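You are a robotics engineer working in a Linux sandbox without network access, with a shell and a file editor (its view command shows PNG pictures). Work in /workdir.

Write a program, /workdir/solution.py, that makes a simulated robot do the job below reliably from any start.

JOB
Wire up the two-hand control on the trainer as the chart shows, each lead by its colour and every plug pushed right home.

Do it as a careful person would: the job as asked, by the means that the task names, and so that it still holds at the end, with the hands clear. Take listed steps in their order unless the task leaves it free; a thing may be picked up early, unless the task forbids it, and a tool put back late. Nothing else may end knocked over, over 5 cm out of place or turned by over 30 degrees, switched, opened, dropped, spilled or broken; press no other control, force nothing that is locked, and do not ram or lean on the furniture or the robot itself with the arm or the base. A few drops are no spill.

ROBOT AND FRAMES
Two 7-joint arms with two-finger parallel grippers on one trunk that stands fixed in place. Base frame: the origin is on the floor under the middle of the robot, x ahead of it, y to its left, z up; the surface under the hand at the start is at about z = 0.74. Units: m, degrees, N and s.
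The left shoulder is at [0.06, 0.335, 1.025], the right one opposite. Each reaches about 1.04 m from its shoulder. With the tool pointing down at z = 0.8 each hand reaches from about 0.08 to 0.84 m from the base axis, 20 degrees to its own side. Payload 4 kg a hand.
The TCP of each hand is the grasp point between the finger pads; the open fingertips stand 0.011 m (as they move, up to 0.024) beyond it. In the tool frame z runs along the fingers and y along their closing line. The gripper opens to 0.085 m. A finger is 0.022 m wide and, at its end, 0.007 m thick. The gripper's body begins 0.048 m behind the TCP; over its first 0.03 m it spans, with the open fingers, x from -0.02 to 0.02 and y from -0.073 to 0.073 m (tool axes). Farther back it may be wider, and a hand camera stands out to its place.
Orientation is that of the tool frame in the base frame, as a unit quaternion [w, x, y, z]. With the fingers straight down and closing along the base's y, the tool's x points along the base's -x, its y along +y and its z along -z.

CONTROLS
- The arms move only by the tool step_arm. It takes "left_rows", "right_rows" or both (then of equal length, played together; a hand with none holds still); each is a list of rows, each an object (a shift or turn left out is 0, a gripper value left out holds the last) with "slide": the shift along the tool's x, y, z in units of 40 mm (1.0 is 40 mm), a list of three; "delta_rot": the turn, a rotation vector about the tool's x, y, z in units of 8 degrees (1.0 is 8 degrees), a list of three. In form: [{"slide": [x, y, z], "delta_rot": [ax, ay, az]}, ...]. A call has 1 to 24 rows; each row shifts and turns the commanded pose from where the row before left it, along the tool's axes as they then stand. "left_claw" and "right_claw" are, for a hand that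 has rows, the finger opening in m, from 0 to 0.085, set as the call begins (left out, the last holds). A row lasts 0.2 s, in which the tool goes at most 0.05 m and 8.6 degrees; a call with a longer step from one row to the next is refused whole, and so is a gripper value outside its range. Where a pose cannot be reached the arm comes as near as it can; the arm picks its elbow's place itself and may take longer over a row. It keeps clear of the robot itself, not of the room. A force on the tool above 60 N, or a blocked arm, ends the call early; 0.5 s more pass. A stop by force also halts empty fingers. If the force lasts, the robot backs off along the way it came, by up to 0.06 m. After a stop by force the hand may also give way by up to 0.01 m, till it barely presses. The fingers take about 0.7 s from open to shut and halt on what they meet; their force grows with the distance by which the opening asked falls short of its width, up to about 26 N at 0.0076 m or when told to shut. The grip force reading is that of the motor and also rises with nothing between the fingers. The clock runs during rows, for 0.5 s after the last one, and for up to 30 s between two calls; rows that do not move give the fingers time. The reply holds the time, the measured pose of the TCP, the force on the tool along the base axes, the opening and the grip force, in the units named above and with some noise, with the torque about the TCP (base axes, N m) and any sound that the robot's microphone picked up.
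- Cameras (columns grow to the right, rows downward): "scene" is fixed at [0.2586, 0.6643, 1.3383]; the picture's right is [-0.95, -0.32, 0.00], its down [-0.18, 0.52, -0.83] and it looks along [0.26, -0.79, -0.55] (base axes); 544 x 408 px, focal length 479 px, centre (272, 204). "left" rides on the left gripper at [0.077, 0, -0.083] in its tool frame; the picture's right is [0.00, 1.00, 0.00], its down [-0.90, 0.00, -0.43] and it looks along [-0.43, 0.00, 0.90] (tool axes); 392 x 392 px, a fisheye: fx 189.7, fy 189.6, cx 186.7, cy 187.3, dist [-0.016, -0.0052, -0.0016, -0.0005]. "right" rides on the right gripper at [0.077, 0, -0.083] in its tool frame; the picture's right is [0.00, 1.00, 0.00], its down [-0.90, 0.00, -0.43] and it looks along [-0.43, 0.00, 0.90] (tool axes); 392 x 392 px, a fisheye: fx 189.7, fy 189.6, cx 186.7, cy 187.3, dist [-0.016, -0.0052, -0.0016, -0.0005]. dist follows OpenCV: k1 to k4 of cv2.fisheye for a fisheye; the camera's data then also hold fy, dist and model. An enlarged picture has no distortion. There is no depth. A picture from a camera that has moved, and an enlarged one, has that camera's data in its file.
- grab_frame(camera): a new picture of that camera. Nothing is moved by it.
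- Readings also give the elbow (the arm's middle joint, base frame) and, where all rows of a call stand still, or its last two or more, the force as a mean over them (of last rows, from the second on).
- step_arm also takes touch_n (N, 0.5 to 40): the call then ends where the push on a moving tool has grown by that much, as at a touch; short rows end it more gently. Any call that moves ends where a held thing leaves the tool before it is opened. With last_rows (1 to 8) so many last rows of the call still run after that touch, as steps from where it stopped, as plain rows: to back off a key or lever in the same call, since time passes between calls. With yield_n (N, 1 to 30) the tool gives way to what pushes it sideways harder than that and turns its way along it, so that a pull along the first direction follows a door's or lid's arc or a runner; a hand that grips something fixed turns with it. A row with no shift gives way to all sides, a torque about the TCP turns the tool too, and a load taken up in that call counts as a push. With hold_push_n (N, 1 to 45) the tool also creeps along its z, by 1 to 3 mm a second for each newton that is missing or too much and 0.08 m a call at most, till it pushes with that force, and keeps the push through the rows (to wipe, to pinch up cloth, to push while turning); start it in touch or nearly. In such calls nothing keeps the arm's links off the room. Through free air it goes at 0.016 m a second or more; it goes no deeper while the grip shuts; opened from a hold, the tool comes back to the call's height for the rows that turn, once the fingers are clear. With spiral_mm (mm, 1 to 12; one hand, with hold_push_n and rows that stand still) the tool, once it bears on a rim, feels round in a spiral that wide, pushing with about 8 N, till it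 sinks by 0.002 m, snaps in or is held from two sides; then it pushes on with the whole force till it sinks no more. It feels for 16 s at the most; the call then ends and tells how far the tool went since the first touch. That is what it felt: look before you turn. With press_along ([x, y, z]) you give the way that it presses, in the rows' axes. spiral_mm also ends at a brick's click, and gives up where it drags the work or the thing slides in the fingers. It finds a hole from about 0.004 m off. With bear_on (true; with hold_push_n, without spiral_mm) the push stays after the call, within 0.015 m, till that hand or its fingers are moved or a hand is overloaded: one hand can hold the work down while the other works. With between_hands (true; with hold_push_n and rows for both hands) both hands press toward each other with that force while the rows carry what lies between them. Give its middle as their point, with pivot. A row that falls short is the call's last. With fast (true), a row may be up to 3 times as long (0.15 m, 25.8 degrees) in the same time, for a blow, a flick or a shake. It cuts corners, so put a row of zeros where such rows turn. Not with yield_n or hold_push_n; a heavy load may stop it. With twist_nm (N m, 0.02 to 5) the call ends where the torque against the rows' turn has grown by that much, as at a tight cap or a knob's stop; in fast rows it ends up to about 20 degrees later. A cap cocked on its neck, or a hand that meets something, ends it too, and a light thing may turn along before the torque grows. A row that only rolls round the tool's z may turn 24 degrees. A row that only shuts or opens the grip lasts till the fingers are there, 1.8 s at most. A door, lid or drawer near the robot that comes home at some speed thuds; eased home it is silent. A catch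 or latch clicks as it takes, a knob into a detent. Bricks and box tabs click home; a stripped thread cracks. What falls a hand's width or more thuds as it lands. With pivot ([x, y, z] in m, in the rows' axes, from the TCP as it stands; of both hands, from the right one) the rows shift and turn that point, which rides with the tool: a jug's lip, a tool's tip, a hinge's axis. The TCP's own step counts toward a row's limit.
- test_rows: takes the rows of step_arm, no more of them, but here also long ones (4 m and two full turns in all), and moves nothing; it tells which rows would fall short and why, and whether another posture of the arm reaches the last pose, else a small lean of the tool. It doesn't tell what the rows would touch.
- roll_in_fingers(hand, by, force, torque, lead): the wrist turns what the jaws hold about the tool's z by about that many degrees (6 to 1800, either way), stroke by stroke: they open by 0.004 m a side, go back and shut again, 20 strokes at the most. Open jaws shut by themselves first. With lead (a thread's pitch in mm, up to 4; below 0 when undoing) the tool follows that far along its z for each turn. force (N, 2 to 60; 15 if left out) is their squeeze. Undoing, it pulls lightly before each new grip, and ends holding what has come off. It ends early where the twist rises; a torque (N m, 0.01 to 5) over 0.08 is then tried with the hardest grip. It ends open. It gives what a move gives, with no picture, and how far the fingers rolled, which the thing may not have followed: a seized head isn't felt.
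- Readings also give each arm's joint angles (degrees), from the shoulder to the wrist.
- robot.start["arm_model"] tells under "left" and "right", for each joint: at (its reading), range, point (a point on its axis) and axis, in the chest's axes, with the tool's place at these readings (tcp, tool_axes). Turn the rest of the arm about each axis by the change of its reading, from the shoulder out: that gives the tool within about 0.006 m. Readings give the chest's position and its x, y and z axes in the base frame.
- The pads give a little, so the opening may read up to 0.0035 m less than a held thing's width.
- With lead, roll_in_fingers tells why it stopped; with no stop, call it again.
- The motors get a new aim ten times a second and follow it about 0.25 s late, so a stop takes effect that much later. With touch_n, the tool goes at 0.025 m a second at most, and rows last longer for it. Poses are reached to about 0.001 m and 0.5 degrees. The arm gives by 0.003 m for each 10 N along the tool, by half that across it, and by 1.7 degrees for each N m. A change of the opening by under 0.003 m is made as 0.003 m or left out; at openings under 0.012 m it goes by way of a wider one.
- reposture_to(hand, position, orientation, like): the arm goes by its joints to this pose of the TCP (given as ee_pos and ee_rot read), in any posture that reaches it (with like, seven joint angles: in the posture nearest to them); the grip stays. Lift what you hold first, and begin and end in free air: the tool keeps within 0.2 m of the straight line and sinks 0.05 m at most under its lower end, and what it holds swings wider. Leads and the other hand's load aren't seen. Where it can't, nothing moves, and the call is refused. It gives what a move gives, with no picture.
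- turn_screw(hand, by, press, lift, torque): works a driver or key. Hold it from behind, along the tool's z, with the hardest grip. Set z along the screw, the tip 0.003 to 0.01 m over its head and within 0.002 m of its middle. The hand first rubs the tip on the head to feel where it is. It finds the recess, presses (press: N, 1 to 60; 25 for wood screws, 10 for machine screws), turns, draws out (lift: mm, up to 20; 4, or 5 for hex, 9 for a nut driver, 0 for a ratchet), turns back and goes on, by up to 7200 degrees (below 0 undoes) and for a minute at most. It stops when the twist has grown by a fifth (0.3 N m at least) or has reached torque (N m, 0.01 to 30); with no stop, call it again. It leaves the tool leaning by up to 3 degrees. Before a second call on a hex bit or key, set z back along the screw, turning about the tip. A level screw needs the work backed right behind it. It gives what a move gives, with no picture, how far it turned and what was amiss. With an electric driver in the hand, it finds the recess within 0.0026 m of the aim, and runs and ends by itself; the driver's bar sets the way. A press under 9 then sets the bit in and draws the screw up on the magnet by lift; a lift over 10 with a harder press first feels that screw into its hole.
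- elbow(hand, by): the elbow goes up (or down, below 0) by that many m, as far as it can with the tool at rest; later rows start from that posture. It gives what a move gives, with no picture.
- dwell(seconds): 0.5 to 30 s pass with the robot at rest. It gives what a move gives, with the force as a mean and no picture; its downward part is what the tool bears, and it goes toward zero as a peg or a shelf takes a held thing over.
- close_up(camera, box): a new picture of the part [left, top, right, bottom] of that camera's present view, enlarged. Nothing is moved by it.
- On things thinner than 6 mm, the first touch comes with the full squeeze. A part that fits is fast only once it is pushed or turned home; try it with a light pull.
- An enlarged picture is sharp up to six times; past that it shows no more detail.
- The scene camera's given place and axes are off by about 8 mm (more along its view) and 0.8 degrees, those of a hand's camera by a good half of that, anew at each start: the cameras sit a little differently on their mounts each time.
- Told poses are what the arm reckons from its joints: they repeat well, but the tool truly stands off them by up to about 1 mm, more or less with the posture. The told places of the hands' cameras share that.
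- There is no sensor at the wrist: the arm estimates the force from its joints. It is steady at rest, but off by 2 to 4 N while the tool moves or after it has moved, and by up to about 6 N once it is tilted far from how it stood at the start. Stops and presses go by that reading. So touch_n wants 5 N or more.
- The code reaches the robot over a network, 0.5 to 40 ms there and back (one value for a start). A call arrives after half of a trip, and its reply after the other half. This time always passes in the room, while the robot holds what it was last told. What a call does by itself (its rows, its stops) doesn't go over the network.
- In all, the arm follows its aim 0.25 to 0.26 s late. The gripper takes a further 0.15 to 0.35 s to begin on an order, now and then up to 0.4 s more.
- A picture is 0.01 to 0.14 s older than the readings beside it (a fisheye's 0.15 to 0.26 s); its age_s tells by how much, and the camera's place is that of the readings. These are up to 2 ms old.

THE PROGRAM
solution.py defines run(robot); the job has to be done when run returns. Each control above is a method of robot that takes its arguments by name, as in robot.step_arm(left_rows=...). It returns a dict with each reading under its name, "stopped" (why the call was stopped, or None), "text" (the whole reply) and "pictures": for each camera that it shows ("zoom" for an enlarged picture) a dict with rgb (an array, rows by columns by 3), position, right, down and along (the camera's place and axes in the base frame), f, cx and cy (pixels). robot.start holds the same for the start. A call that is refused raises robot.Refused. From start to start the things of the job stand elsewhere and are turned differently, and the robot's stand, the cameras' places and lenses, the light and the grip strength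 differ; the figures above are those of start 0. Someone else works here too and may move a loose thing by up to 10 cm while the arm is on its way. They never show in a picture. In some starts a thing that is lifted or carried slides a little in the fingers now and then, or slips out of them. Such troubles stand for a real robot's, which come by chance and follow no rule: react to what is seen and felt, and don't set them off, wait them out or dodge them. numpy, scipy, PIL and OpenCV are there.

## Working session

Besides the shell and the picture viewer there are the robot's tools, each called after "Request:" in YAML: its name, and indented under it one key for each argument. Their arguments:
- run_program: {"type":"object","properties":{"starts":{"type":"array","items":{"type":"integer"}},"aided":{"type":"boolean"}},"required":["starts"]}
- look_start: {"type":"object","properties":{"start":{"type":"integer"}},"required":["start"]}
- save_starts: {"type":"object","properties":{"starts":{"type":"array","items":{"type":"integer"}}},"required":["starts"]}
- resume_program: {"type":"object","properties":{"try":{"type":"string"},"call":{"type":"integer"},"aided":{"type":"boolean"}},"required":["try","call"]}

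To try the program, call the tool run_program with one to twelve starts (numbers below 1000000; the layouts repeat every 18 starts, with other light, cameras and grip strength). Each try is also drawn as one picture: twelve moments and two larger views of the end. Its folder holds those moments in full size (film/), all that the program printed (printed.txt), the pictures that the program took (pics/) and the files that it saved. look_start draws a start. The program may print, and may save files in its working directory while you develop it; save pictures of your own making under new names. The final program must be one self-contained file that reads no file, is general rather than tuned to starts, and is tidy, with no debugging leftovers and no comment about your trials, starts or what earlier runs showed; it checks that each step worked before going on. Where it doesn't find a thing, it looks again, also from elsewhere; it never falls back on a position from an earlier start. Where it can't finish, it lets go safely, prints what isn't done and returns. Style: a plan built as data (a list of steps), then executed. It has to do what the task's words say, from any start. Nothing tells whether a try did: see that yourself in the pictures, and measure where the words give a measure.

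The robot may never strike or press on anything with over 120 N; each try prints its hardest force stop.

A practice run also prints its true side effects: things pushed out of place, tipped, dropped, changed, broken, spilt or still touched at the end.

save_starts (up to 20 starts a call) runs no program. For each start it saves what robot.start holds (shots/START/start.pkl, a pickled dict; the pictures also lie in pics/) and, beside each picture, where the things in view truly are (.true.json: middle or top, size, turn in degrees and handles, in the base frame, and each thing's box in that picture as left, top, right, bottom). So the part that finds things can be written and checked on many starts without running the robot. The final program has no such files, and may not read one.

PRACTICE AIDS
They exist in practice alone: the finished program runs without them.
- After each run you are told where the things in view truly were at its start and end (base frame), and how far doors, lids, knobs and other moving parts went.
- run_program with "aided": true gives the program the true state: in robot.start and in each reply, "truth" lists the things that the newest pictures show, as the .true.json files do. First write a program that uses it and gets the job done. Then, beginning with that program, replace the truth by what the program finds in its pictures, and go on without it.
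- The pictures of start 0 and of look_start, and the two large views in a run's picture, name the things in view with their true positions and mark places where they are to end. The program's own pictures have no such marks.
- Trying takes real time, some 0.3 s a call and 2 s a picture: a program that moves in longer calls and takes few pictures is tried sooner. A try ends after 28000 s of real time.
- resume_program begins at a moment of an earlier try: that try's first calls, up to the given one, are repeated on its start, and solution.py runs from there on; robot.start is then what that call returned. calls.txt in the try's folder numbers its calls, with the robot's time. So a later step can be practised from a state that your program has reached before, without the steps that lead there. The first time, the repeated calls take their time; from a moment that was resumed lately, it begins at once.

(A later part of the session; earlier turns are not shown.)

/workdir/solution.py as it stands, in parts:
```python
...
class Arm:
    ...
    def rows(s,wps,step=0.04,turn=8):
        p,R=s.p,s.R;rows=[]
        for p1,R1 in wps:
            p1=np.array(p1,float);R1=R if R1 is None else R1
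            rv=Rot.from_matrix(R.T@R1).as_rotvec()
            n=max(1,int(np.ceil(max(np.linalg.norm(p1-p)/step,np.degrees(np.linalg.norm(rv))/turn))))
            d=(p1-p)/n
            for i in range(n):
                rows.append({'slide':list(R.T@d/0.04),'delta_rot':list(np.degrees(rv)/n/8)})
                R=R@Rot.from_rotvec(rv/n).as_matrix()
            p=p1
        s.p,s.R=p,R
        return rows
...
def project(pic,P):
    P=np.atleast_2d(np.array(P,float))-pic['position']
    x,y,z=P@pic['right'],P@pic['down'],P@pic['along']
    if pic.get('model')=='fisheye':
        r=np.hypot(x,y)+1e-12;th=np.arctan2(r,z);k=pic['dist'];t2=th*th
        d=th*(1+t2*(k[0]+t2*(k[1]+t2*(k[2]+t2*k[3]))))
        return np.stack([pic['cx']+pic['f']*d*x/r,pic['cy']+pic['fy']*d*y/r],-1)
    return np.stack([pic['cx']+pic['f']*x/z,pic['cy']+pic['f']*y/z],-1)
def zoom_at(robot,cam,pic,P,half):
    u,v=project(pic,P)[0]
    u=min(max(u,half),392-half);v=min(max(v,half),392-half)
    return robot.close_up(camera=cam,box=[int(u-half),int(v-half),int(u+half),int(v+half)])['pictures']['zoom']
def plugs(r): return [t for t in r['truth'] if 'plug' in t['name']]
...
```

View /workdir/v/m.png

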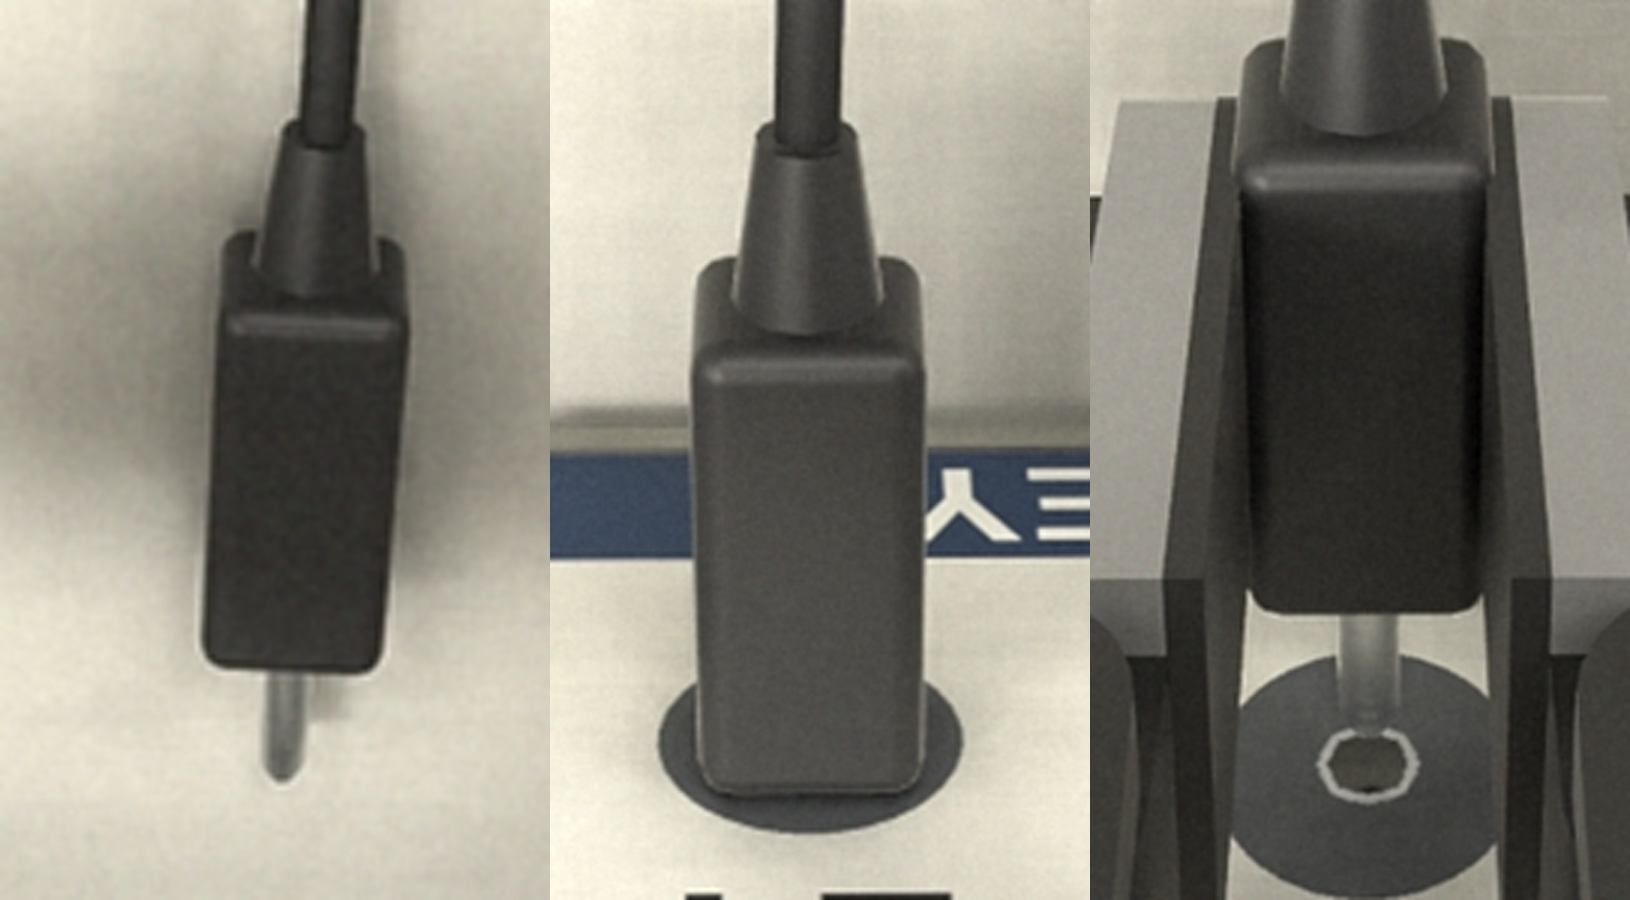

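```bash
cd /workdir; mkdir -p src; cat > src/a_core.py <<'EOF'
"""Wire up the two-hand control on the trainer.

All places are in the bench frame: its origin lies on the table under the middle of the
trainer's face, x points into the trainer, y to the left and z up.
"""
import itertools
from collections import namedtuple

import cv2
import numpy as np
from scipy import ndimage
from scipy.optimize import least_squares
from scipy.spatial.transform import Rotation

# ----------------------------------------------------------------------------------------
# The things' own dimensions (m)
# ----------------------------------------------------------------------------------------

TABLE_Z = 0.74
SOCKETS = {  # label: place along the face, left to right
    "LEFT KEY 11": 0.1833, "LEFT KEY 12": 0.1473, "LEFT KEY 14": 0.1113,
    "SUPPLY 24V": 0.062, "SUPPLY 0V": 0.026, "VALVE A2": -0.026, "VALVE A1": -0.062,
    "RIGHT KEY 11": -0.1113, "RIGHT KEY 12": -0.1473, "RIGHT KEY 14": -0.1833,
}
SOCKET_Z = 0.040
COLLAR = 0.018  # diameter of the disc round a socket
KEY = np.array([0.055, 0.1475, 0.084])  # the left green key; the right one mirrors it
TRAINER = [  # boxes as (low corner, high corner): modules, base plate, keys, valve
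    ((0.0, -0.205, 0.0), (0.085, 0.205, 0.076)),
    ((-0.004, -0.232, 0.0), (0.092, 0.232, 0.005)),
    ((0.040, 0.132, 0.07), (0.070, 0.163, 0.090)),
    ((0.040, -0.163, 0.07), (0.070, -0.132, 0.090)),
    ((0.030, -0.080, 0.07), (0.075, -0.010, 0.110)),
]
CHART_ZONE = ((0.10, -0.29, 0.0), (0.45, 0.29, 0.27))

PLUG_HALF = 0.0065  # half the width of a plug's square body
BODY_HALF = 0.015  # half the body's length; a plug's place is the middle of its body
PIN = 0.014
CONE = 0.010

COLOURS = ("red", "yellow", "blue", "black")
X, Y, Z = np.eye(3)


class Trouble(Exception):
    """A step did not work."""


# ----------------------------------------------------------------------------------------
# Geometry
# ----------------------------------------------------------------------------------------

class Pose(namedtuple("Pose", "p R")):
    """A place and its axes (the columns of R)."""

    def __matmul__(self, other):
        return Pose(self.p + self.R @ other.p, self.R @ other.R)

    def inverse(self):
        return Pose(-self.R.T @ self.p, self.R.T)

    def carry(self, points):
        return np.asarray(points) @ self.R.T + self.p

    def shifted(self, by):
        return Pose(self.p + by, self.R)

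    @property
    def heading(self):
        return np.degrees(np.arctan2(self.R[1, 0], self.R[0, 0]))

    @property
    def rise(self):
        return np.degrees(np.arcsin(self.R[2, 0]))


def turn(heading=0.0, rise=0.0, roll=0.0):
    """Axes whose x has this heading and rises by so many degrees."""
    return Rotation.from_euler("ZYX", [heading, -rise, roll], degrees=True).as_matrix()


def placed(x, y, z, heading=0.0, rise=0.0, roll=0.0):
    return Pose(np.array([x, y, z], float), turn(heading, rise, roll))


def tool_at(x, y, z, heading=0.0, lean=0.0, roll=0.0):
    """A tool pose: fingers down, leaning forward by lean, the camera behind them."""
    return Pose(np.array([x, y, z], float), turn(heading, lean, roll) @ np.diag([-1.0, 1.0, -1.0]))


def angle_between(a, b):
    return np.degrees(Rotation.from_matrix(a.R.T @ b.R).magnitude())


def wrap(degrees):
    return (degrees + 180.0) % 360.0 - 180.0


def grown(boxes, margin):
    return [(np.subtract(low, margin), np.add(high, margin)) for low, high in boxes]


def rays_hit(eye, rays, boxes):
    """Which rays from eye meet any of the boxes."""
    inverse = 1.0 / np.where(np.abs(rays) < 1e-9, 1e-9, rays)
    hit = np.zeros(rays.shape[:-1], bool)
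    for low, high in boxes:
        a, b = (np.array(low) - eye) * inverse, (np.array(high) - eye) * inverse
        hit |= np.maximum(np.minimum(a, b).max(-1), 0.0) < np.maximum(a, b).min(-1)
    return hit


def clearance(points, boxes):
    """The least distance from the points to the boxes; below 0 if one lies inside."""
    least = np.inf
    for low, high in boxes:
        gap = np.maximum(np.array(low) - points, points - np.array(high))
        least = min(least, (np.linalg.norm(np.maximum(gap, 0), axis=-1) + np.minimum(gap.max(-1), 0)).min())
    return least


def fingertip_z(width):
    """How far the fingertips stand beyond the TCP at this opening."""
    return np.sqrt(0.0571 ** 2 - (width / 2 - 0.005) ** 2) - 0.0329


def gripper_boxes(width):
    """The gripper with its camera, as boxes in the tool frame."""
    half, tip = width / 2, fingertip_z(width)
    side = [((-0.011, half, tip - 0.016), (0.011, half + 0.008, tip)),
            ((-0.011, half, tip - 0.038), (0.011, half + 0.014, tip - 0.016)),
            ((-0.019, half - 0.002, tip - 0.056), (0.019, half + 0.016, tip - 0.038)),
            ((-0.014, half, tip - 0.062), (0.014, half + 0.036, tip - 0.042)),
            ((-0.019, 0.004, -0.05), (0.019, half + 0.016, tip - 0.052)),
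            ((-0.014, half, -0.05), (0.014, 0.5 * half + 0.052, tip - 0.058))]
    mirrored = [((a[0], -b[1], a[2]), (b[0], -a[1], b[2])) for a, b in side]
    return side + mirrored + [((-0.02, -0.073, -0.09), (0.02, 0.073, -0.048)),
                              ((-0.04, -0.045, -0.20), (0.04, 0.045, -0.075))]


CAMERA_BOX = ((0.04, -0.022, -0.115), (0.105, 0.022, -0.062))


# ----------------------------------------------------------------------------------------
# Pictures
# ----------------------------------------------------------------------------------------

class View:
    """A picture with its camera's pose in the bench frame."""

    def __init__(self, picture, bench, mount=np.zeros(6)):
        self.picture = picture
        self.rgb = picture.get("rgb")
        told = Pose(np.array(picture["position"]),
                    np.column_stack([picture[axis] for axis in ("right", "down", "along")]))
        self.camera = bench.inverse() @ told @ Pose(mount[:3], Rotation.from_rotvec(mount[3:]).as_matrix())
        self.focal = np.array([picture["f"], picture.get("fy", picture["f"])])
        self.centre = np.array([picture["cx"], picture["cy"]]) - 0.5
        self.dist = picture["dist"] if picture.get("model") == "fisheye" else None

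    def _bent(self, angle):
        return angle * np.polyval([*self.dist[::-1], 1.0], angle ** 2)

    def project(self, points):
        local = (np.asarray(points) - self.camera.p) @ self.camera.R
        if self.dist is None:
            return self.centre + self.focal * local[..., :2] / np.maximum(local[..., 2:], 1e-6)
        radius = np.linalg.norm(local[..., :2], axis=-1, keepdims=True) + 1e-12
        return self.centre + self.focal * local[..., :2] / radius * self._bent(np.arctan2(radius, local[..., 2:]))

    def rays(self, pixels):
        flat = (np.asarray(pixels) - self.centre) / self.focal
        if self.dist is None:
            local = np.concatenate([flat, np.ones_like(flat[..., :1])], -1)
        else:
            radius = np.linalg.norm(flat, axis=-1, keepdims=True) + 1e-12
            angles = np.linspace(0, 1.5, 300)
            angle = np.interp(radius, self._bent(angles), angles)
            local = np.concatenate([flat / radius * np.sin(angle), np.cos(angle)], -1)
        return local @ self.camera.R.T

    def on_plane(self, pixels, axis, level):
        """Where the pixels' rays meet the plane on which this coordinate has this level."""
        rays = self.rays(pixels)
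        return self.camera.p + rays * ((level - self.camera.p[axis]) / rays[..., axis])[..., None]

    def sample(self, image, points):
        """The image's values at a grid of points, 0 where they are out of view."""
        pixels = self.project(points).astype(np.float32)
        return cv2.remap(image, pixels[..., 0], pixels[..., 1], cv2.INTER_LINEAR)

    def balanced(self):
        """The picture in units of its own white."""
        rgb = self.rgb.astype(np.float32)
        top = rgb.max(-1)
        pale = rgb[(top - rgb.min(-1) < 0.4 * top) & (top > 12)]
        light = pale.sum(-1)
        low, high = np.percentile(light, [84, 94])
        return rgb / pale[(light >= low) & (light <= high)].mean(0)


def grid(origin, across, down, columns, rows, step):
    """A grid of points round origin, as an array of rows by columns by 3."""
    a = (np.arange(columns) - (columns - 1) / 2) * step
    b = (np.arange(rows) - (rows - 1) / 2) * step
    return np.asarray(origin) + a[None, :, None] * across + b[:, None, None] * down


# ----------------------------------------------------------------------------------------
# A hand
# ----------------------------------------------------------------------------------------

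class Hand:
    """One arm with its gripper and camera, worked in the bench frame as this arm reckons it."""

    def __init__(self, robot, side):
        self.robot, self.side = robot, side
        self.outward = 1.0 if side == "left" else -1.0
        self.reply = robot.start
        self.bench = placed(0, 0, TABLE_Z)
        self.mount = np.zeros(6)  # how far the camera truly sits off its told pose
        self.aim = self._measured()
        self.lens = robot.start["pictures"][side]
        self.camera_on_tool = self.aim.inverse() @ View(self.lens, placed(0, 0, 0)).camera

    def reading(self, name):
        return self.reply[f"{self.side}_{name}"]

    def _measured(self):
        w, x, y, z = self.reading("ee_rot")
        return Pose(np.array(self.reading("ee_pos")), Rotation.from_quat([x, y, z, w]).as_matrix())

    @property
    def pose(self):
        return self.bench.inverse() @ self._measured()

    @property
    def target(self):
        return self.bench.inverse() @ self.aim

    @property
    def width(self):
        return self.reading("width")

    @property
    def force(self):
        return self.bench.R.T @ self.reading("force")

    def _rows(self, poses, step, swing):
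        rows, here = [], self.aim
        for goal in (self.bench @ pose for pose in poses):
            twist = Rotation.from_matrix(here.R.T @ goal.R).as_rotvec()
            count = int(max(np.linalg.norm(goal.p - here.p) / step, np.degrees(np.linalg.norm(twist)) / swing)) + 1
            for i in range(count):
                axes = here.R @ Rotation.from_rotvec(twist * i / count).as_matrix()
                rows.append({"slide": (axes.T @ (goal.p - here.p) / count / 0.04).tolist(),
                             "delta_rot": (np.degrees(twist) / count / 8).tolist()})
            here = goal
        return rows, here

    def reaches(self, *poses):
        """Whether the arm could go through these poses from where it stands."""
        rows, _ = self._rows(poses, step=0.3, swing=60)
        try:
            return "fall short" not in self.robot.test_rows(**{f"{self.side}_rows": rows})["text"]
        except self.robot.Refused:
            return False

    def move(self, *poses, claw=None, step=0.035, rest=2, **options):
        """Go through the poses and rest there; tell whether no stop cut it short."""
        rows, self.aim = self._rows(poses, step, swing=7.5)
        rows += [{"slide": [0, 0, 0]}] * rest
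        if claw is not None:
            options[f"{self.side}_claw"] = claw
        self.heard = ""
        for i in range(0, len(rows), 24):
            self.reply = self.robot.step_arm(**{f"{self.side}_rows": rows[i:i + 24]}, **options)
            self.heard += "".join(line for line in self.reply["text"].splitlines() if line.startswith("heard"))
            if self.reply["stopped"]:
                self.aim = self._measured()
                return False
        return True

    def go(self, *poses, **options):
        """Move through free air; it is trouble if the tool does not get there."""
        done = self.move(*poses, **options)
        if not done or np.linalg.norm(self.pose.p - self.target.p) > 0.006 or angle_between(self.pose, self.target) > 3:
            self.aim = self._measured()
            raise Trouble(f"the {self.side} hand was held up on its way")

    def settle(self, goal, within=0.0005):
        """Trim the aim until the tool is measured at the goal."""
        for _ in range(3):
            off = goal.p - self.pose.p
            if np.abs(off).max() < within:
                break
            self.go(self.target.shifted(off))

    def _view(self, picture):
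        view = View(picture, self.bench, self.mount)
        view.tool, view.width = self.pose, self.width
        return view

    def look(self):
        return self._view(self.robot.grab_frame(camera=self.side)["pictures"][self.side])

    def zoom(self, point, radius):
        """An enlarged picture that shows so much round the point."""
        wide = self._view(self.lens)
        wide.camera = self.pose @ self.camera_on_tool @ Pose(self.mount[:3], np.eye(3))
        half = max(33.0, wide.focal[0] * radius / np.linalg.norm(point - wide.camera.p))
        u, v = np.clip(wide.project(point), half, self.lens["rgb"].shape[0] - half)
        box = [int(u - half), int(v - half), int(u + half), int(v + half)]
        return self._view(self.robot.close_up(camera=self.side, box=box)["pictures"]["zoom"])


EOF
cat > src/b_trainer.py <<'EOF'
# ----------------------------------------------------------------------------------------
# Finding the trainer
# ----------------------------------------------------------------------------------------

def bench_from_keys(picture):
    """A rough bench frame from the two green keys in a picture, or None."""
    view = View(picture, placed(0, 0, TABLE_Z))
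    red, green, blue = np.moveaxis(view.balanced(), -1, 0)
    mask = (green - np.maximum(red, blue) > 0.2 * green + 0.02).astype(np.uint8)
    _, _, stats, middles = cv2.connectedComponentsWithStats(mask)
    keys = []
    for area, middle in zip(stats[1:, cv2.CC_STAT_AREA], middles[1:]):
        if view.rays(middle)[2] < -0.2:
            point = view.on_plane(middle, 2, KEY[2])
            size = np.sqrt(area) * np.linalg.norm(point - view.camera.p) / view.focal[0]
            if 0.007 < size < 0.028 and 0.25 < point[0] < 1.0 and abs(point[1]) < 0.5:
                keys.append(point)
    pairs = [(abs(np.linalg.norm(a - b) - 2 * KEY[1]), a, b) for a, b in itertools.permutations(keys, 2)
             if a[1] - b[1] > 0.22]
    error, left, right = min(pairs, key=lambda pair: pair[0], default=(1.0, None, None))
    if error > 0.02:
        return None
    axes = turn(np.degrees(np.arctan2(right[0] - left[0], left[1] - right[1])))
    return Pose((left + right) / 2 - axes @ (KEY * [1, 0, 1]) + TABLE_Z * Z, axes)


def find_collars(view):
    """The sockets' middles in a picture of the face, as {place along the face: pixel}."""
    step = 0.0004
    points = grid([0, 0, SOCKET_Z], -Y, -Z, 1200, 180, step)
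    shade = view.sample(view.balanced().min(-1), points)
    panel = cv2.morphologyEx(shade, cv2.MORPH_CLOSE, np.ones((61, 61), np.uint8))
    discs = []
    for outline in cv2.findContours((shade < 0.68 * panel).astype(np.uint8), cv2.RETR_LIST, cv2.CHAIN_APPROX_NONE)[0]:
        if len(outline) > 80:
            middle, (short, long), _ = cv2.fitEllipse(outline)
            filled = cv2.contourArea(outline) / (np.pi * short * long / 4)
            if 0.8 * COLLAR < short * step and long * step < 1.2 * COLLAR and long < 1.12 * short and abs(filled - 1) < 0.012:
                discs.append(points[0, 0] - step * (middle[0] * Y + middle[1] * Z))
    places = np.array(list(SOCKETS.values()))
    best = {}
    for a, b in itertools.combinations(discs, 2):
        for place_a, place_b in itertools.permutations(places, 2):
            scale = (a[1] - b[1]) / (place_a - place_b)
            middle = a + (b - a) * place_a / (place_a - place_b)
            if abs(scale - 1) < 0.15 and abs(middle[1]) < 0.03 and abs(a[2] - b[2]) < 0.1 * abs(a[1] - b[1]):
                expected = middle + np.outer(places, (a - b) / (place_a - place_b))
                match = {place: disc for place, spot in zip(places, expected) for disc in discs
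                         if np.linalg.norm(disc - spot) < 0.003}
                best = max(best, match, key=len)
    return {place: view.project(disc) for place, disc in best.items()} if len(best) >= 4 else {}


def fit_bench(sightings, rough):
    """The bench frame and the camera's mount that best explain the sockets seen in several pictures."""
    def bench(values):
        return rough @ placed(*values[:3], values[3])

    def misfit(values):
        errors = [(View(picture, bench(values), values[4:]).project([[0, y, SOCKET_Z] for y in collars])
                   - list(collars.values())).ravel() / 0.4 for picture, collars in sightings]
        return np.concatenate(errors + [[(bench(values).p[2] - TABLE_Z) / 0.003], values[4:7] / 0.003, values[7:] / 0.006])

    fit = least_squares(misfit, np.zeros(10), x_scale=[0.001] * 3 + [0.2] + [0.001] * 3 + [0.003] * 3, loss="soft_l1")
    return bench(fit.x), fit.x[4:], np.median(np.abs(fit.fun)) * 0.4


EOF
cat > src/dev_data.py <<'EOF'
import pickle
def run(robot):
    H={s:Hand(robot,s) for s in ['left','right']}
    D={'start':robot.start,'cal':{},'views':[]}
    T=robot.start['truth']
    keys=[t['centre'] for t in T if 'key' in t['name']]
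    true=placed(keys[0][0]-0.055,np.mean([k[1] for k in keys]),0.74);D['true']=true.p
    for c,p in robot.start['pictures'].items():
        b=bench_from_keys(p);print(c,None if b is None else ((b.p-true.p).round(4),round(b.heading,2)))
        if b is not None:rough=b
    def park(h):
        h.go(h.bench.inverse()@tool_at(0.36,0.46*h.outward,1.02,30*h.outward))
    def keep(tag,v,**kw):
        r=robot.dwell(seconds=0.5)
        D['views'].append(dict(tag=tag,pic=v.picture,tool=tuple(v.tool),width=v.width,side=h.side,bench=tuple(h.bench),mount=h.mount,truth=r['truth'],**kw))
    park(H['right'])
    for h in H.values():
        o=h.outward;h.bench=rough;S=[]
        for pose in [tool_at(-0.04,0.03*o,0.13,0,0),tool_at(-0.05,0,0.125,30,20),tool_at(-0.05,0,0.125,-30,20),tool_at(-0.07,0,0.125,0,40)]:
            h.go(pose);v=h.look();c=find_collars(v);S.append((v.picture,c));print(len(c),end=' ')
        h.bench,h.mount,e=fit_bench([s for s in S if s[1]],rough)
        D['cal'][h.side]=(S,tuple(rough))
        print(h.side,((h.bench.p-true.p)*1000).round(2),round(h.bench.heading,3),(h.mount[:3]*1000).round(1),np.degrees(h.mount[3:]).round(2),e)
        h.go(tool_at(0.0,0,0.22,0,50));keep('chart',h.look());keep('chartz',h.zoom(np.array([0.25,0,0.14]),0.25))
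        for y in [0.27*o,0.08*o]:
            h.go(tool_at(-0.06,y,0.17));keep('survey',h.look())
        rng=np.random.default_rng(int(true.p[0]*1000+true.p[1]*7000+o)%1000)
        for col,sock in ([('black',0.1113),('red',0.062)] if o>0 else [('blue',-0.026),('yellow',-0.1833)]):
            P=sorted([t for t in T if t['name']==col+' patch plug'],key=lambda t:-o*t['centre'][1])[0]
            hd=wrap(P['yaw']+90);u=turn(hd)[:,0];c=np.array(P['centre'])-true.p-0.002*u;c[2]=0.0065
            if o*hd<-25:continue
            h.go(tool_at(*(c+0.04*u)[:2],0.125,hd),claw=0.085);keep('A',h.zoom(c,0.042),col=col)
            h.go(tool_at(*c[:2],0.065,hd),claw=0.03);keep('B',h.zoom(c,0.042),col=col);keep('Bw',h.look(),col=col)
            for k in range(3):
                dx,dz,lean=(0,0,0) if k==0 else (rng.uniform(-0.003,0.003),rng.uniform(0,0.004),rng.uniform(-9,9))
                g=tool_at(0,0,0,hd,lean);g=Pose(c+(dx-0.001)*u-g.R@[0,0,0.019+dz+abs(lean)*0.0002],g.R)
                h.go(g,step=0.012);h.settle(g)
                h.move(claw=0,rest=4)
                inhand=h.pose.inverse()@placed(*c,hd)
                keep('G',h.zoom(c,0.028),col=col,inhand=tuple(inhand))
                up=tool_at(*h.pose.p[:2],0.085,hd)
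                h.go(up)
                keep('H',h.zoom((h.pose@inhand).p,0.028),col=col,inhand=tuple(inhand))
                if k==0 or k==2:
                    h.go(tool_at(-0.09,up.p[1],0.085),tool_at(-0.09,sock,0.085),tool_at(-0.038,sock,0.059))
                    keep('S',h.zoom((h.pose@inhand).p+0.004*X,0.032),col=col,inhand=tuple(inhand),sock=sock)
                    h.go(tool_at(-0.09,sock,0.085),tool_at(-0.09,up.p[1],0.085),up)
                h.go(g.shifted(0.001*Z),step=0.012);h.move(claw=0.03,rest=3);h.go(g.shifted(0.03*Z))
                P=min([t for t in h.reply['truth'] if t['name']==col+' patch plug'],key=lambda t:np.linalg.norm(np.array(t['centre'])-true.p-c))
                hd=wrap(P['yaw']+90);u=turn(hd)[:,0];c=np.array(P['centre'])-true.p-0.002*u;c[2]=0.0065
            h.go(tool_at(*c[:2],0.13,hd))
        park(h)
    pickle.dump(D,open('data.pkl','wb'))
EOF
cat src/a_core.py src/b_trainer.py src/dev_data.py > solution.py
cat > t2.py <<'EOF'
exec(open('src/a_core.py').read()+open('src/b_trainer.py').read())
import pickle,json
for i in range(18):
    s=pickle.load(open(f'shots/{i}/start.pkl','rb'))
    keys={t['name']:t['centre'] for c in ['scene','left','right'] for t in json.load(open(f'shots/{i}/pics/000_{c}.true.json'))['things'] if 'key' in t['name']}
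    keys=list(keys.values())
    true=np.array([keys[0][0]-0.055,np.mean([k[1] for k in keys]),0.74])
    print(i,[(c,None if (b:=bench_from_keys(p)) is None else (((b.p-true)*1000).round(0)[:2].tolist(),float(round(b.heading,1)))) for c,p in s['pictures'].items()])
S=[]
rough=placed(0.628,-0.025,0.74,1)
for n in range(7):
    p=pickle.load(open(f'runs/003_start0/c{n}.pkl','rb'));c=find_collars(View(p,rough));print(len(c));S.append((p,c))
b,m,e=fit_bench([s for s in S if s[1]],rough);print(b.p,b.heading,m[:3],np.degrees(m[3:]),e)
EOF
python3 t2.py
```

```text
0 [('scene', ([1.0, 16.0], -0.3)), ('right', ([-6.0, -5.0], -0.4)), ('left', ([2.0, -0.0], 0.5))]
1 [('scene', ([-20.0, 17.0], -0.3)), ('right', ([-2.0, -11.0], 0.1)), ('left', ([-3.0, 5.0], 0.3))]
2 [('scene', ([10.0, -8.0], 0.8)), ('right', ([-15.0, -13.0], 0.5)), ('left', ([4.0, 0.0], 0.2))]
3 [('scene', None), ('right', ([-3.0, 1.0], -0.3)), ('left', ([-2.0, 3.0], -0.4))]
4 [('scene', ([9.0, -3.0], -0.7)), ('right', ([-4.0, -8.0], 0.1)), ('left', ([3.0, 0.0], 0.5))]
5 [('scene', ([-12.0, -17.0], 0.8)), ('right', ([-1.0, -1.0], 0.5)), ('left', ([5.0, 5.0], -0.6))]
6 [('scene', ([10.0, 35.0], -0.7)), ('right', ([3.0, 3.0], 0.1)), ('left', ([-3.0, 8.0], 0.4))]
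7 [('scene', ([-5.0, 22.0], -1.4)), ('right', ([-4.0, -5.0], -0.5)), ('left', ([-2.0, 1.0], -0.4))]
8 [('scene', ([-18.0, -32.0], 1.4)), ('right', ([-9.0, -0.0], 0.0)), ('left', ([-1.0, 3.0], 0.2))]
9 [('scene', ([1.0, 21.0], -0.0)), ('right', ([6.0, 9.0], 0.1)), ('left', ([-1.0, 8.0], -0.8))]
10 [('scene', ([-17.0, -20.0], -0.1)), ('right', ([-11.0, -3.0], -0.9)), ('left', ([4.0, 7.0], -0.3))]
11 [('scene', ([23.0, 29.0], -0.4)), ('right', ([-1.0, 1.0], -0.3)), ('left', ([0.0, 6.0], 0.5))]
12 [('scene', ([13.0, -10.0], 0.8)), ('right', ([-10.0, -10.0], 0.4)), ('left', ([-7.0, -6.0], -0.1))]
13 [('scene', ([-32.0, -5.0], 0.0)), ('right', ([-0.0, 2.0], -0.6)), ('left', ([0.0, 1.0], 0.6))]
14 [('scene', ([-19.0, 17.0], -0.3)), ('right', ([1.0, 5.0], -0.2)), ('left', ([-3.0, 4.0], -0.7))]
15 [('scene', None), ('right', ([5.0, -8.0], -0.4)), ('left', ([3.0, -1.0], -0.1))]
16 [('scene', ([15.0, -9.0], 0.2)), ('right', ([-3.0, -2.0], -0.3)), ('left', ([-2.0, 9.0], 0.2))]
17 [('scene', ([-12.0, -18.0], 0.7)), ('right', ([3.0, 3.0], -0.7)), ('left', ([0.0, 4.0], 0.4))]
9
10
10
6
8
8Traceback (most recent call last):
  File "/workdir/t2.py", line 12, in <module>
    p=pickle.load(open(f'runs/003_start0/c{n}.pkl','rb'));c=find_collars(View(p,rough));print(len(c));S.append((p,c))
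                                                            ~~~~~~~~~~~~^^^^^^^^^^^^^^^
  File "<string>", line 354, in find_collars
ZeroDivisionError: float division by zero
```

```bash
cd /workdir && ls -la . src runs && cat src/a_core.py
```

```text
.:
total 76
drwxr-xr-x  8 agent agent  4096 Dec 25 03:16 .
drwxr-xr-x 22 root  root   4096 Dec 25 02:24 ..
-rw-r--r--  1 agent agent  2905 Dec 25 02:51 base.py
-rw-r--r--  1 agent agent  2370 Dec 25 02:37 geo.py
-rw-r--r--  1 agent agent   769 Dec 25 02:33 mont.py
drwxr-xr-x  2 agent agent  4096 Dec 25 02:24 pics
drwxr-xr-x 10 agent agent  4096 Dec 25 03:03 runs
drwxr-xr-x 20 agent agent  4096 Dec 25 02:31 shots
-rw-r--r--  1 agent agent 20486 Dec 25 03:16 solution.py
drwxr-xr-x  2 agent agent  4096 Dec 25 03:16 src
drwxr-xr-x  3 agent agent  4096 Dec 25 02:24 start0
-rw-r--r--  1 agent agent   807 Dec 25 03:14 t1.py
-rw-r--r--  1 agent agent   856 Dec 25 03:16 t2.py
drwxr-xr-x  2 agent agent  4096 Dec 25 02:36 v

runs:
total 40
drwxr-xr-x 10 agent agent 4096 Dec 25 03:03 .
drwxr-xr-x  8 agent agent 4096 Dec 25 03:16 ..
drwxr-xr-x  4 agent agent 4096 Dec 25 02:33 002_start0
drwxr-xr-x  4 agent agent 4096 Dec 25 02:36 003_start0
drwxr-xr-x  4 agent agent 4096 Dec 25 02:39 004_start0
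drwxr-xr-x  4 agent agent 4096 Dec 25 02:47 005_start0
drwxr-xr-x  4 agent agent 4096 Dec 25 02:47 005_start11
drwxr-xr-x  4 agent agent 4096 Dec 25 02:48 005_start8
drwxr-xr-x  4 agent agent 4096 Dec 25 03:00 006_start0
drwxr-xr-x  4 agent agent 4096 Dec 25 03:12 007_start12

src:
total 32
drwxr-xr-x 2 agent agent  4096 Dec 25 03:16 .
drwxr-xr-x 8 agent agent  4096 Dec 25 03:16 ..
-rw-r--r-- 1 agent agent 13069 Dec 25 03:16 a_core.py
-rw-r--r-- 1 agent agent  3792 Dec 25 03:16 b_trainer.py
-rw-r--r-- 1 agent agent  3625 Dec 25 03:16 dev_data.py
"""Wire up the two-hand control on the trainer.

All places are in the bench frame: its origin lies on the table under the middle of the
trainer's face, x points into the trainer, y to the left and z up.
"""
import itertools
from collections import namedtuple

import cv2
import numpy as np
from scipy import ndimage
from scipy.optimize import least_squares
from scipy.spatial.transform import Rotation

# ----------------------------------------------------------------------------------------
# The things' own dimensions (m)
# ----------------------------------------------------------------------------------------

TABLE_Z = 0.74
SOCKETS = {  # label: place along the face, left to right
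    "LEFT KEY 11": 0.1833, "LEFT KEY 12": 0.1473, "LEFT KEY 14": 0.1113,
    "SUPPLY 24V": 0.062, "SUPPLY 0V": 0.026, "VALVE A2": -0.026, "VALVE A1": -0.062,
    "RIGHT KEY 11": -0.1113, "RIGHT KEY 12": -0.1473, "RIGHT KEY 14": -0.1833,
}
SOCKET_Z = 0.040
COLLAR = 0.018  # diameter of the disc round a socket
KEY = np.array([0.055, 0.1475, 0.084])  # the left green key; the right one mirrors it
TRAINER = [  # boxes as (low corner, high corner): modules, base plate, keys, valve
    ((0.0, -0.205, 0.0), (0.085, 0.205, 0.076)),
    ((-0.004, -0.232, 0.0), (0.092, 0.232, 0.005)),
    ((0.040, 0.132, 0.07), (0.070, 0.163, 0.090)),
    ((0.040, -0.163, 0.07), (0.070, -0.132, 0.090)),
    ((0.030, -0.080, 0.07), (0.075, -0.010, 0.110)),
]
CHART_ZONE = ((0.10, -0.29, 0.0), (0.45, 0.29, 0.27))

PLUG_HALF = 0.0065  # half the width of a plug's square body
BODY_HALF = 0.015  # half the body's length; a plug's place is the middle of its body
PIN = 0.014
CONE = 0.010

COLOURS = ("red", "yellow", "blue", "black")
X, Y, Z = np.eye(3)


class Trouble(Exception):
    """A step did not work."""


# ----------------------------------------------------------------------------------------
# Geometry
# ----------------------------------------------------------------------------------------

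class Pose(namedtuple("Pose", "p R")):
    """A place and its axes (the columns of R)."""

    def __matmul__(self, other):
        return Pose(self.p + self.R @ other.p, self.R @ other.R)

    def inverse(self):
        return Pose(-self.R.T @ self.p, self.R.T)

    def carry(self, points):
        return np.asarray(points) @ self.R.T + self.p

    def shifted(self, by):
        return Pose(self.p + by, self.R)

    @property
    def heading(self):
        return np.degrees(np.arctan2(self.R[1, 0], self.R[0, 0]))

    @property
    def rise(self):
        return np.degrees(np.arcsin(self.R[2, 0]))


def turn(heading=0.0, rise=0.0, roll=0.0):
    """Axes whose x has this heading and rises by so many degrees."""
    return Rotation.from_euler("ZYX", [heading, -rise, roll], degrees=True).as_matrix()


def placed(x, y, z, heading=0.0, rise=0.0, roll=0.0):
    return Pose(np.array([x, y, z], float), turn(heading, rise, roll))


def tool_at(x, y, z, heading=0.0, lean=0.0, roll=0.0):
    """A tool pose: fingers down, leaning forward by lean, the camera behind them."""
    return Pose(np.array([x, y, z], float), turn(heading, lean, roll) @ np.diag([-1.0, 1.0, -1.0]))


def angle_between(a, b):
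    return np.degrees(Rotation.from_matrix(a.R.T @ b.R).magnitude())


def wrap(degrees):
    return (degrees + 180.0) % 360.0 - 180.0


def grown(boxes, margin):
    return [(np.subtract(low, margin), np.add(high, margin)) for low, high in boxes]


def rays_hit(eye, rays, boxes):
    """Which rays from eye meet any of the boxes."""
    inverse = 1.0 / np.where(np.abs(rays) < 1e-9, 1e-9, rays)
    hit = np.zeros(rays.shape[:-1], bool)
    for low, high in boxes:
        a, b = (np.array(low) - eye) * inverse, (np.array(high) - eye) * inverse
        hit |= np.maximum(np.minimum(a, b).max(-1), 0.0) < np.maximum(a, b).min(-1)
    return hit


def clearance(points, boxes):
    """The least distance from the points to the boxes; below 0 if one lies inside."""
    least = np.inf
    for low, high in boxes:
        gap = np.maximum(np.array(low) - points, points - np.array(high))
        least = min(least, (np.linalg.norm(np.maximum(gap, 0), axis=-1) + np.minimum(gap.max(-1), 0)).min())
    return least


def fingertip_z(width):
    """How far the fingertips stand beyond the TCP at this opening."""
    return np.sqrt(0.0571 ** 2 - (width / 2 - 0.005) ** 2) - 0.0329


def gripper_boxes(width):
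    """The gripper with its camera, as boxes in the tool frame."""
    half, tip = width / 2, fingertip_z(width)
    side = [((-0.011, half, tip - 0.016), (0.011, half + 0.008, tip)),
            ((-0.011, half, tip - 0.038), (0.011, half + 0.014, tip - 0.016)),
            ((-0.019, half - 0.002, tip - 0.056), (0.019, half + 0.016, tip - 0.038)),
            ((-0.014, half, tip - 0.062), (0.014, half + 0.036, tip - 0.042)),
            ((-0.019, 0.004, -0.05), (0.019, half + 0.016, tip - 0.052)),
            ((-0.014, half, -0.05), (0.014, 0.5 * half + 0.052, tip - 0.058))]
    mirrored = [((a[0], -b[1], a[2]), (b[0], -a[1], b[2])) for a, b in side]
    return side + mirrored + [((-0.02, -0.073, -0.09), (0.02, 0.073, -0.048)),
                              ((-0.04, -0.045, -0.20), (0.04, 0.045, -0.075))]


CAMERA_BOX = ((0.04, -0.022, -0.115), (0.105, 0.022, -0.062))


# ----------------------------------------------------------------------------------------
# Pictures
# ----------------------------------------------------------------------------------------

class View:
    """A picture with its camera's pose in the bench frame."""

    def __init__(self, picture, bench, mount=np.zeros(6)):
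        self.picture = picture
        self.rgb = picture.get("rgb")
        told = Pose(np.array(picture["position"]),
                    np.column_stack([picture[axis] for axis in ("right", "down", "along")]))
        self.camera = bench.inverse() @ told @ Pose(mount[:3], Rotation.from_rotvec(mount[3:]).as_matrix())
        self.focal = np.array([picture["f"], picture.get("fy", picture["f"])])
        self.centre = np.array([picture["cx"], picture["cy"]]) - 0.5
        self.dist = picture["dist"] if picture.get("model") == "fisheye" else None

    def _bent(self, angle):
        return angle * np.polyval([*self.dist[::-1], 1.0], angle ** 2)

    def project(self, points):
        local = (np.asarray(points) - self.camera.p) @ self.camera.R
        if self.dist is None:
            return self.centre + self.focal * local[..., :2] / np.maximum(local[..., 2:], 1e-6)
        radius = np.linalg.norm(local[..., :2], axis=-1, keepdims=True) + 1e-12
        return self.centre + self.focal * local[..., :2] / radius * self._bent(np.arctan2(radius, local[..., 2:]))

    def rays(self, pixels):
        flat = (np.asarray(pixels) - self.centre) / self.focal
        if self.dist is None:
            local = np.concatenate([flat, np.ones_like(flat[..., :1])], -1)
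        else:
            radius = np.linalg.norm(flat, axis=-1, keepdims=True) + 1e-12
            angles = np.linspace(0, 1.5, 300)
            angle = np.interp(radius, self._bent(angles), angles)
            local = np.concatenate([flat / radius * np.sin(angle), np.cos(angle)], -1)
        return local @ self.camera.R.T

    def on_plane(self, pixels, axis, level):
        """Where the pixels' rays meet the plane on which this coordinate has this level."""
        rays = self.rays(pixels)
        return self.camera.p + rays * ((level - self.camera.p[axis]) / rays[..., axis])[..., None]

    def sample(self, image, points):
        """The image's values at a grid of points, 0 where they are out of view."""
        pixels = self.project(points).astype(np.float32)
        return cv2.remap(image, pixels[..., 0], pixels[..., 1], cv2.INTER_LINEAR)

    def balanced(self):
        """The picture in units of its own white."""
        rgb = self.rgb.astype(np.float32)
        top = rgb.max(-1)
        pale = rgb[(top - rgb.min(-1) < 0.4 * top) & (top > 12)]
        light = pale.sum(-1)
        low, high = np.percentile(light, [84, 94])
        return rgb / pale[(light >= low) & (light <= high)].mean(0)


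def grid(origin, across, down, columns, rows, step):
    """A grid of points round origin, as an array of rows by columns by 3."""
    a = (np.arange(columns) - (columns - 1) / 2) * step
    b = (np.arange(rows) - (rows - 1) / 2) * step
    return np.asarray(origin) + a[None, :, None] * across + b[:, None, None] * down


# ----------------------------------------------------------------------------------------
# A hand
# ----------------------------------------------------------------------------------------

class Hand:
    """One arm with its gripper and camera, worked in the bench frame as this arm reckons it."""

    def __init__(self, robot, side):
        self.robot, self.side = robot, side
        self.outward = 1.0 if side == "left" else -1.0
        self.reply = robot.start
        self.bench = placed(0, 0, TABLE_Z)
        self.mount = np.zeros(6)  # how far the camera truly sits off its told pose
        self.aim = self._measured()
        self.lens = robot.start["pictures"][side]
        self.camera_on_tool = self.aim.inverse() @ View(self.lens, placed(0, 0, 0)).camera

    def reading(self, name):
        return self.reply[f"{self.side}_{name}"]

    def _measured(self):
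        w, x, y, z = self.reading("ee_rot")
        return Pose(np.array(self.reading("ee_pos")), Rotation.from_quat([x, y, z, w]).as_matrix())

    @property
    def pose(self):
        return self.bench.inverse() @ self._measured()

    @property
    def target(self):
        return self.bench.inverse() @ self.aim

    @property
    def width(self):
        return self.reading("width")

    @property
    def force(self):
        return self.bench.R.T @ self.reading("force")

    def _rows(self, poses, step, swing):
        rows, here = [], self.aim
        for goal in (self.bench @ pose for pose in poses):
            twist = Rotation.from_matrix(here.R.T @ goal.R).as_rotvec()
            count = int(max(np.linalg.norm(goal.p - here.p) / step, np.degrees(np.linalg.norm(twist)) / swing)) + 1
            for i in range(count):
                axes = here.R @ Rotation.from_rotvec(twist * i / count).as_matrix()
                rows.append({"slide": (axes.T @ (goal.p - here.p) / count / 0.04).tolist(),
                             "delta_rot": (np.degrees(twist) / count / 8).tolist()})
            here = goal
        return rows, here

    def reaches(self, *poses):
        """Whether the arm could go through these poses from where it stands."""
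        rows, _ = self._rows(poses, step=0.3, swing=60)
        try:
            return "fall short" not in self.robot.test_rows(**{f"{self.side}_rows": rows})["text"]
        except self.robot.Refused:
            return False

    def move(self, *poses, claw=None, step=0.035, rest=2, **options):
        """Go through the poses and rest there; tell whether no stop cut it short."""
        rows, self.aim = self._rows(poses, step, swing=7.5)
        rows += [{"slide": [0, 0, 0]}] * rest
        if claw is not None:
            options[f"{self.side}_claw"] = claw
        self.heard = ""
        for i in range(0, len(rows), 24):
            self.reply = self.robot.step_arm(**{f"{self.side}_rows": rows[i:i + 24]}, **options)
            self.heard += "".join(line for line in self.reply["text"].splitlines() if line.startswith("heard"))
            if self.reply["stopped"]:
                self.aim = self._measured()
                return False
        return True

    def go(self, *poses, **options):
        """Move through free air; it is trouble if the tool does not get there."""
        done = self.move(*poses, **options)
        if not done or np.linalg.norm(self.pose.p - self.target.p) > 0.006 or angle_between(self.pose, self.target) > 3:
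            self.aim = self._measured()
            raise Trouble(f"the {self.side} hand was held up on its way")

    def settle(self, goal, within=0.0005):
        """Trim the aim until the tool is measured at the goal."""
        for _ in range(3):
            off = goal.p - self.pose.p
            if np.abs(off).max() < within:
                break
            self.go(self.target.shifted(off))

    def _view(self, picture):
        view = View(picture, self.bench, self.mount)
        view.tool, view.width = self.pose, self.width
        return view

    def look(self):
        return self._view(self.robot.grab_frame(camera=self.side)["pictures"][self.side])

    def zoom(self, point, radius):
        """An enlarged picture that shows so much round the point."""
        wide = self._view(self.lens)
        wide.camera = self.pose @ self.camera_on_tool @ Pose(self.mount[:3], np.eye(3))
        half = max(33.0, wide.focal[0] * radius / np.linalg.norm(point - wide.camera.p))
        u, v = np.clip(wide.project(point), half, self.lens["rgb"].shape[0] - half)
        box = [int(u - half), int(v - half), int(u + half), int(v + half)]
        return self._view(self.robot.close_up(camera=self.side, box=box)["pictures"]["zoom"])
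```

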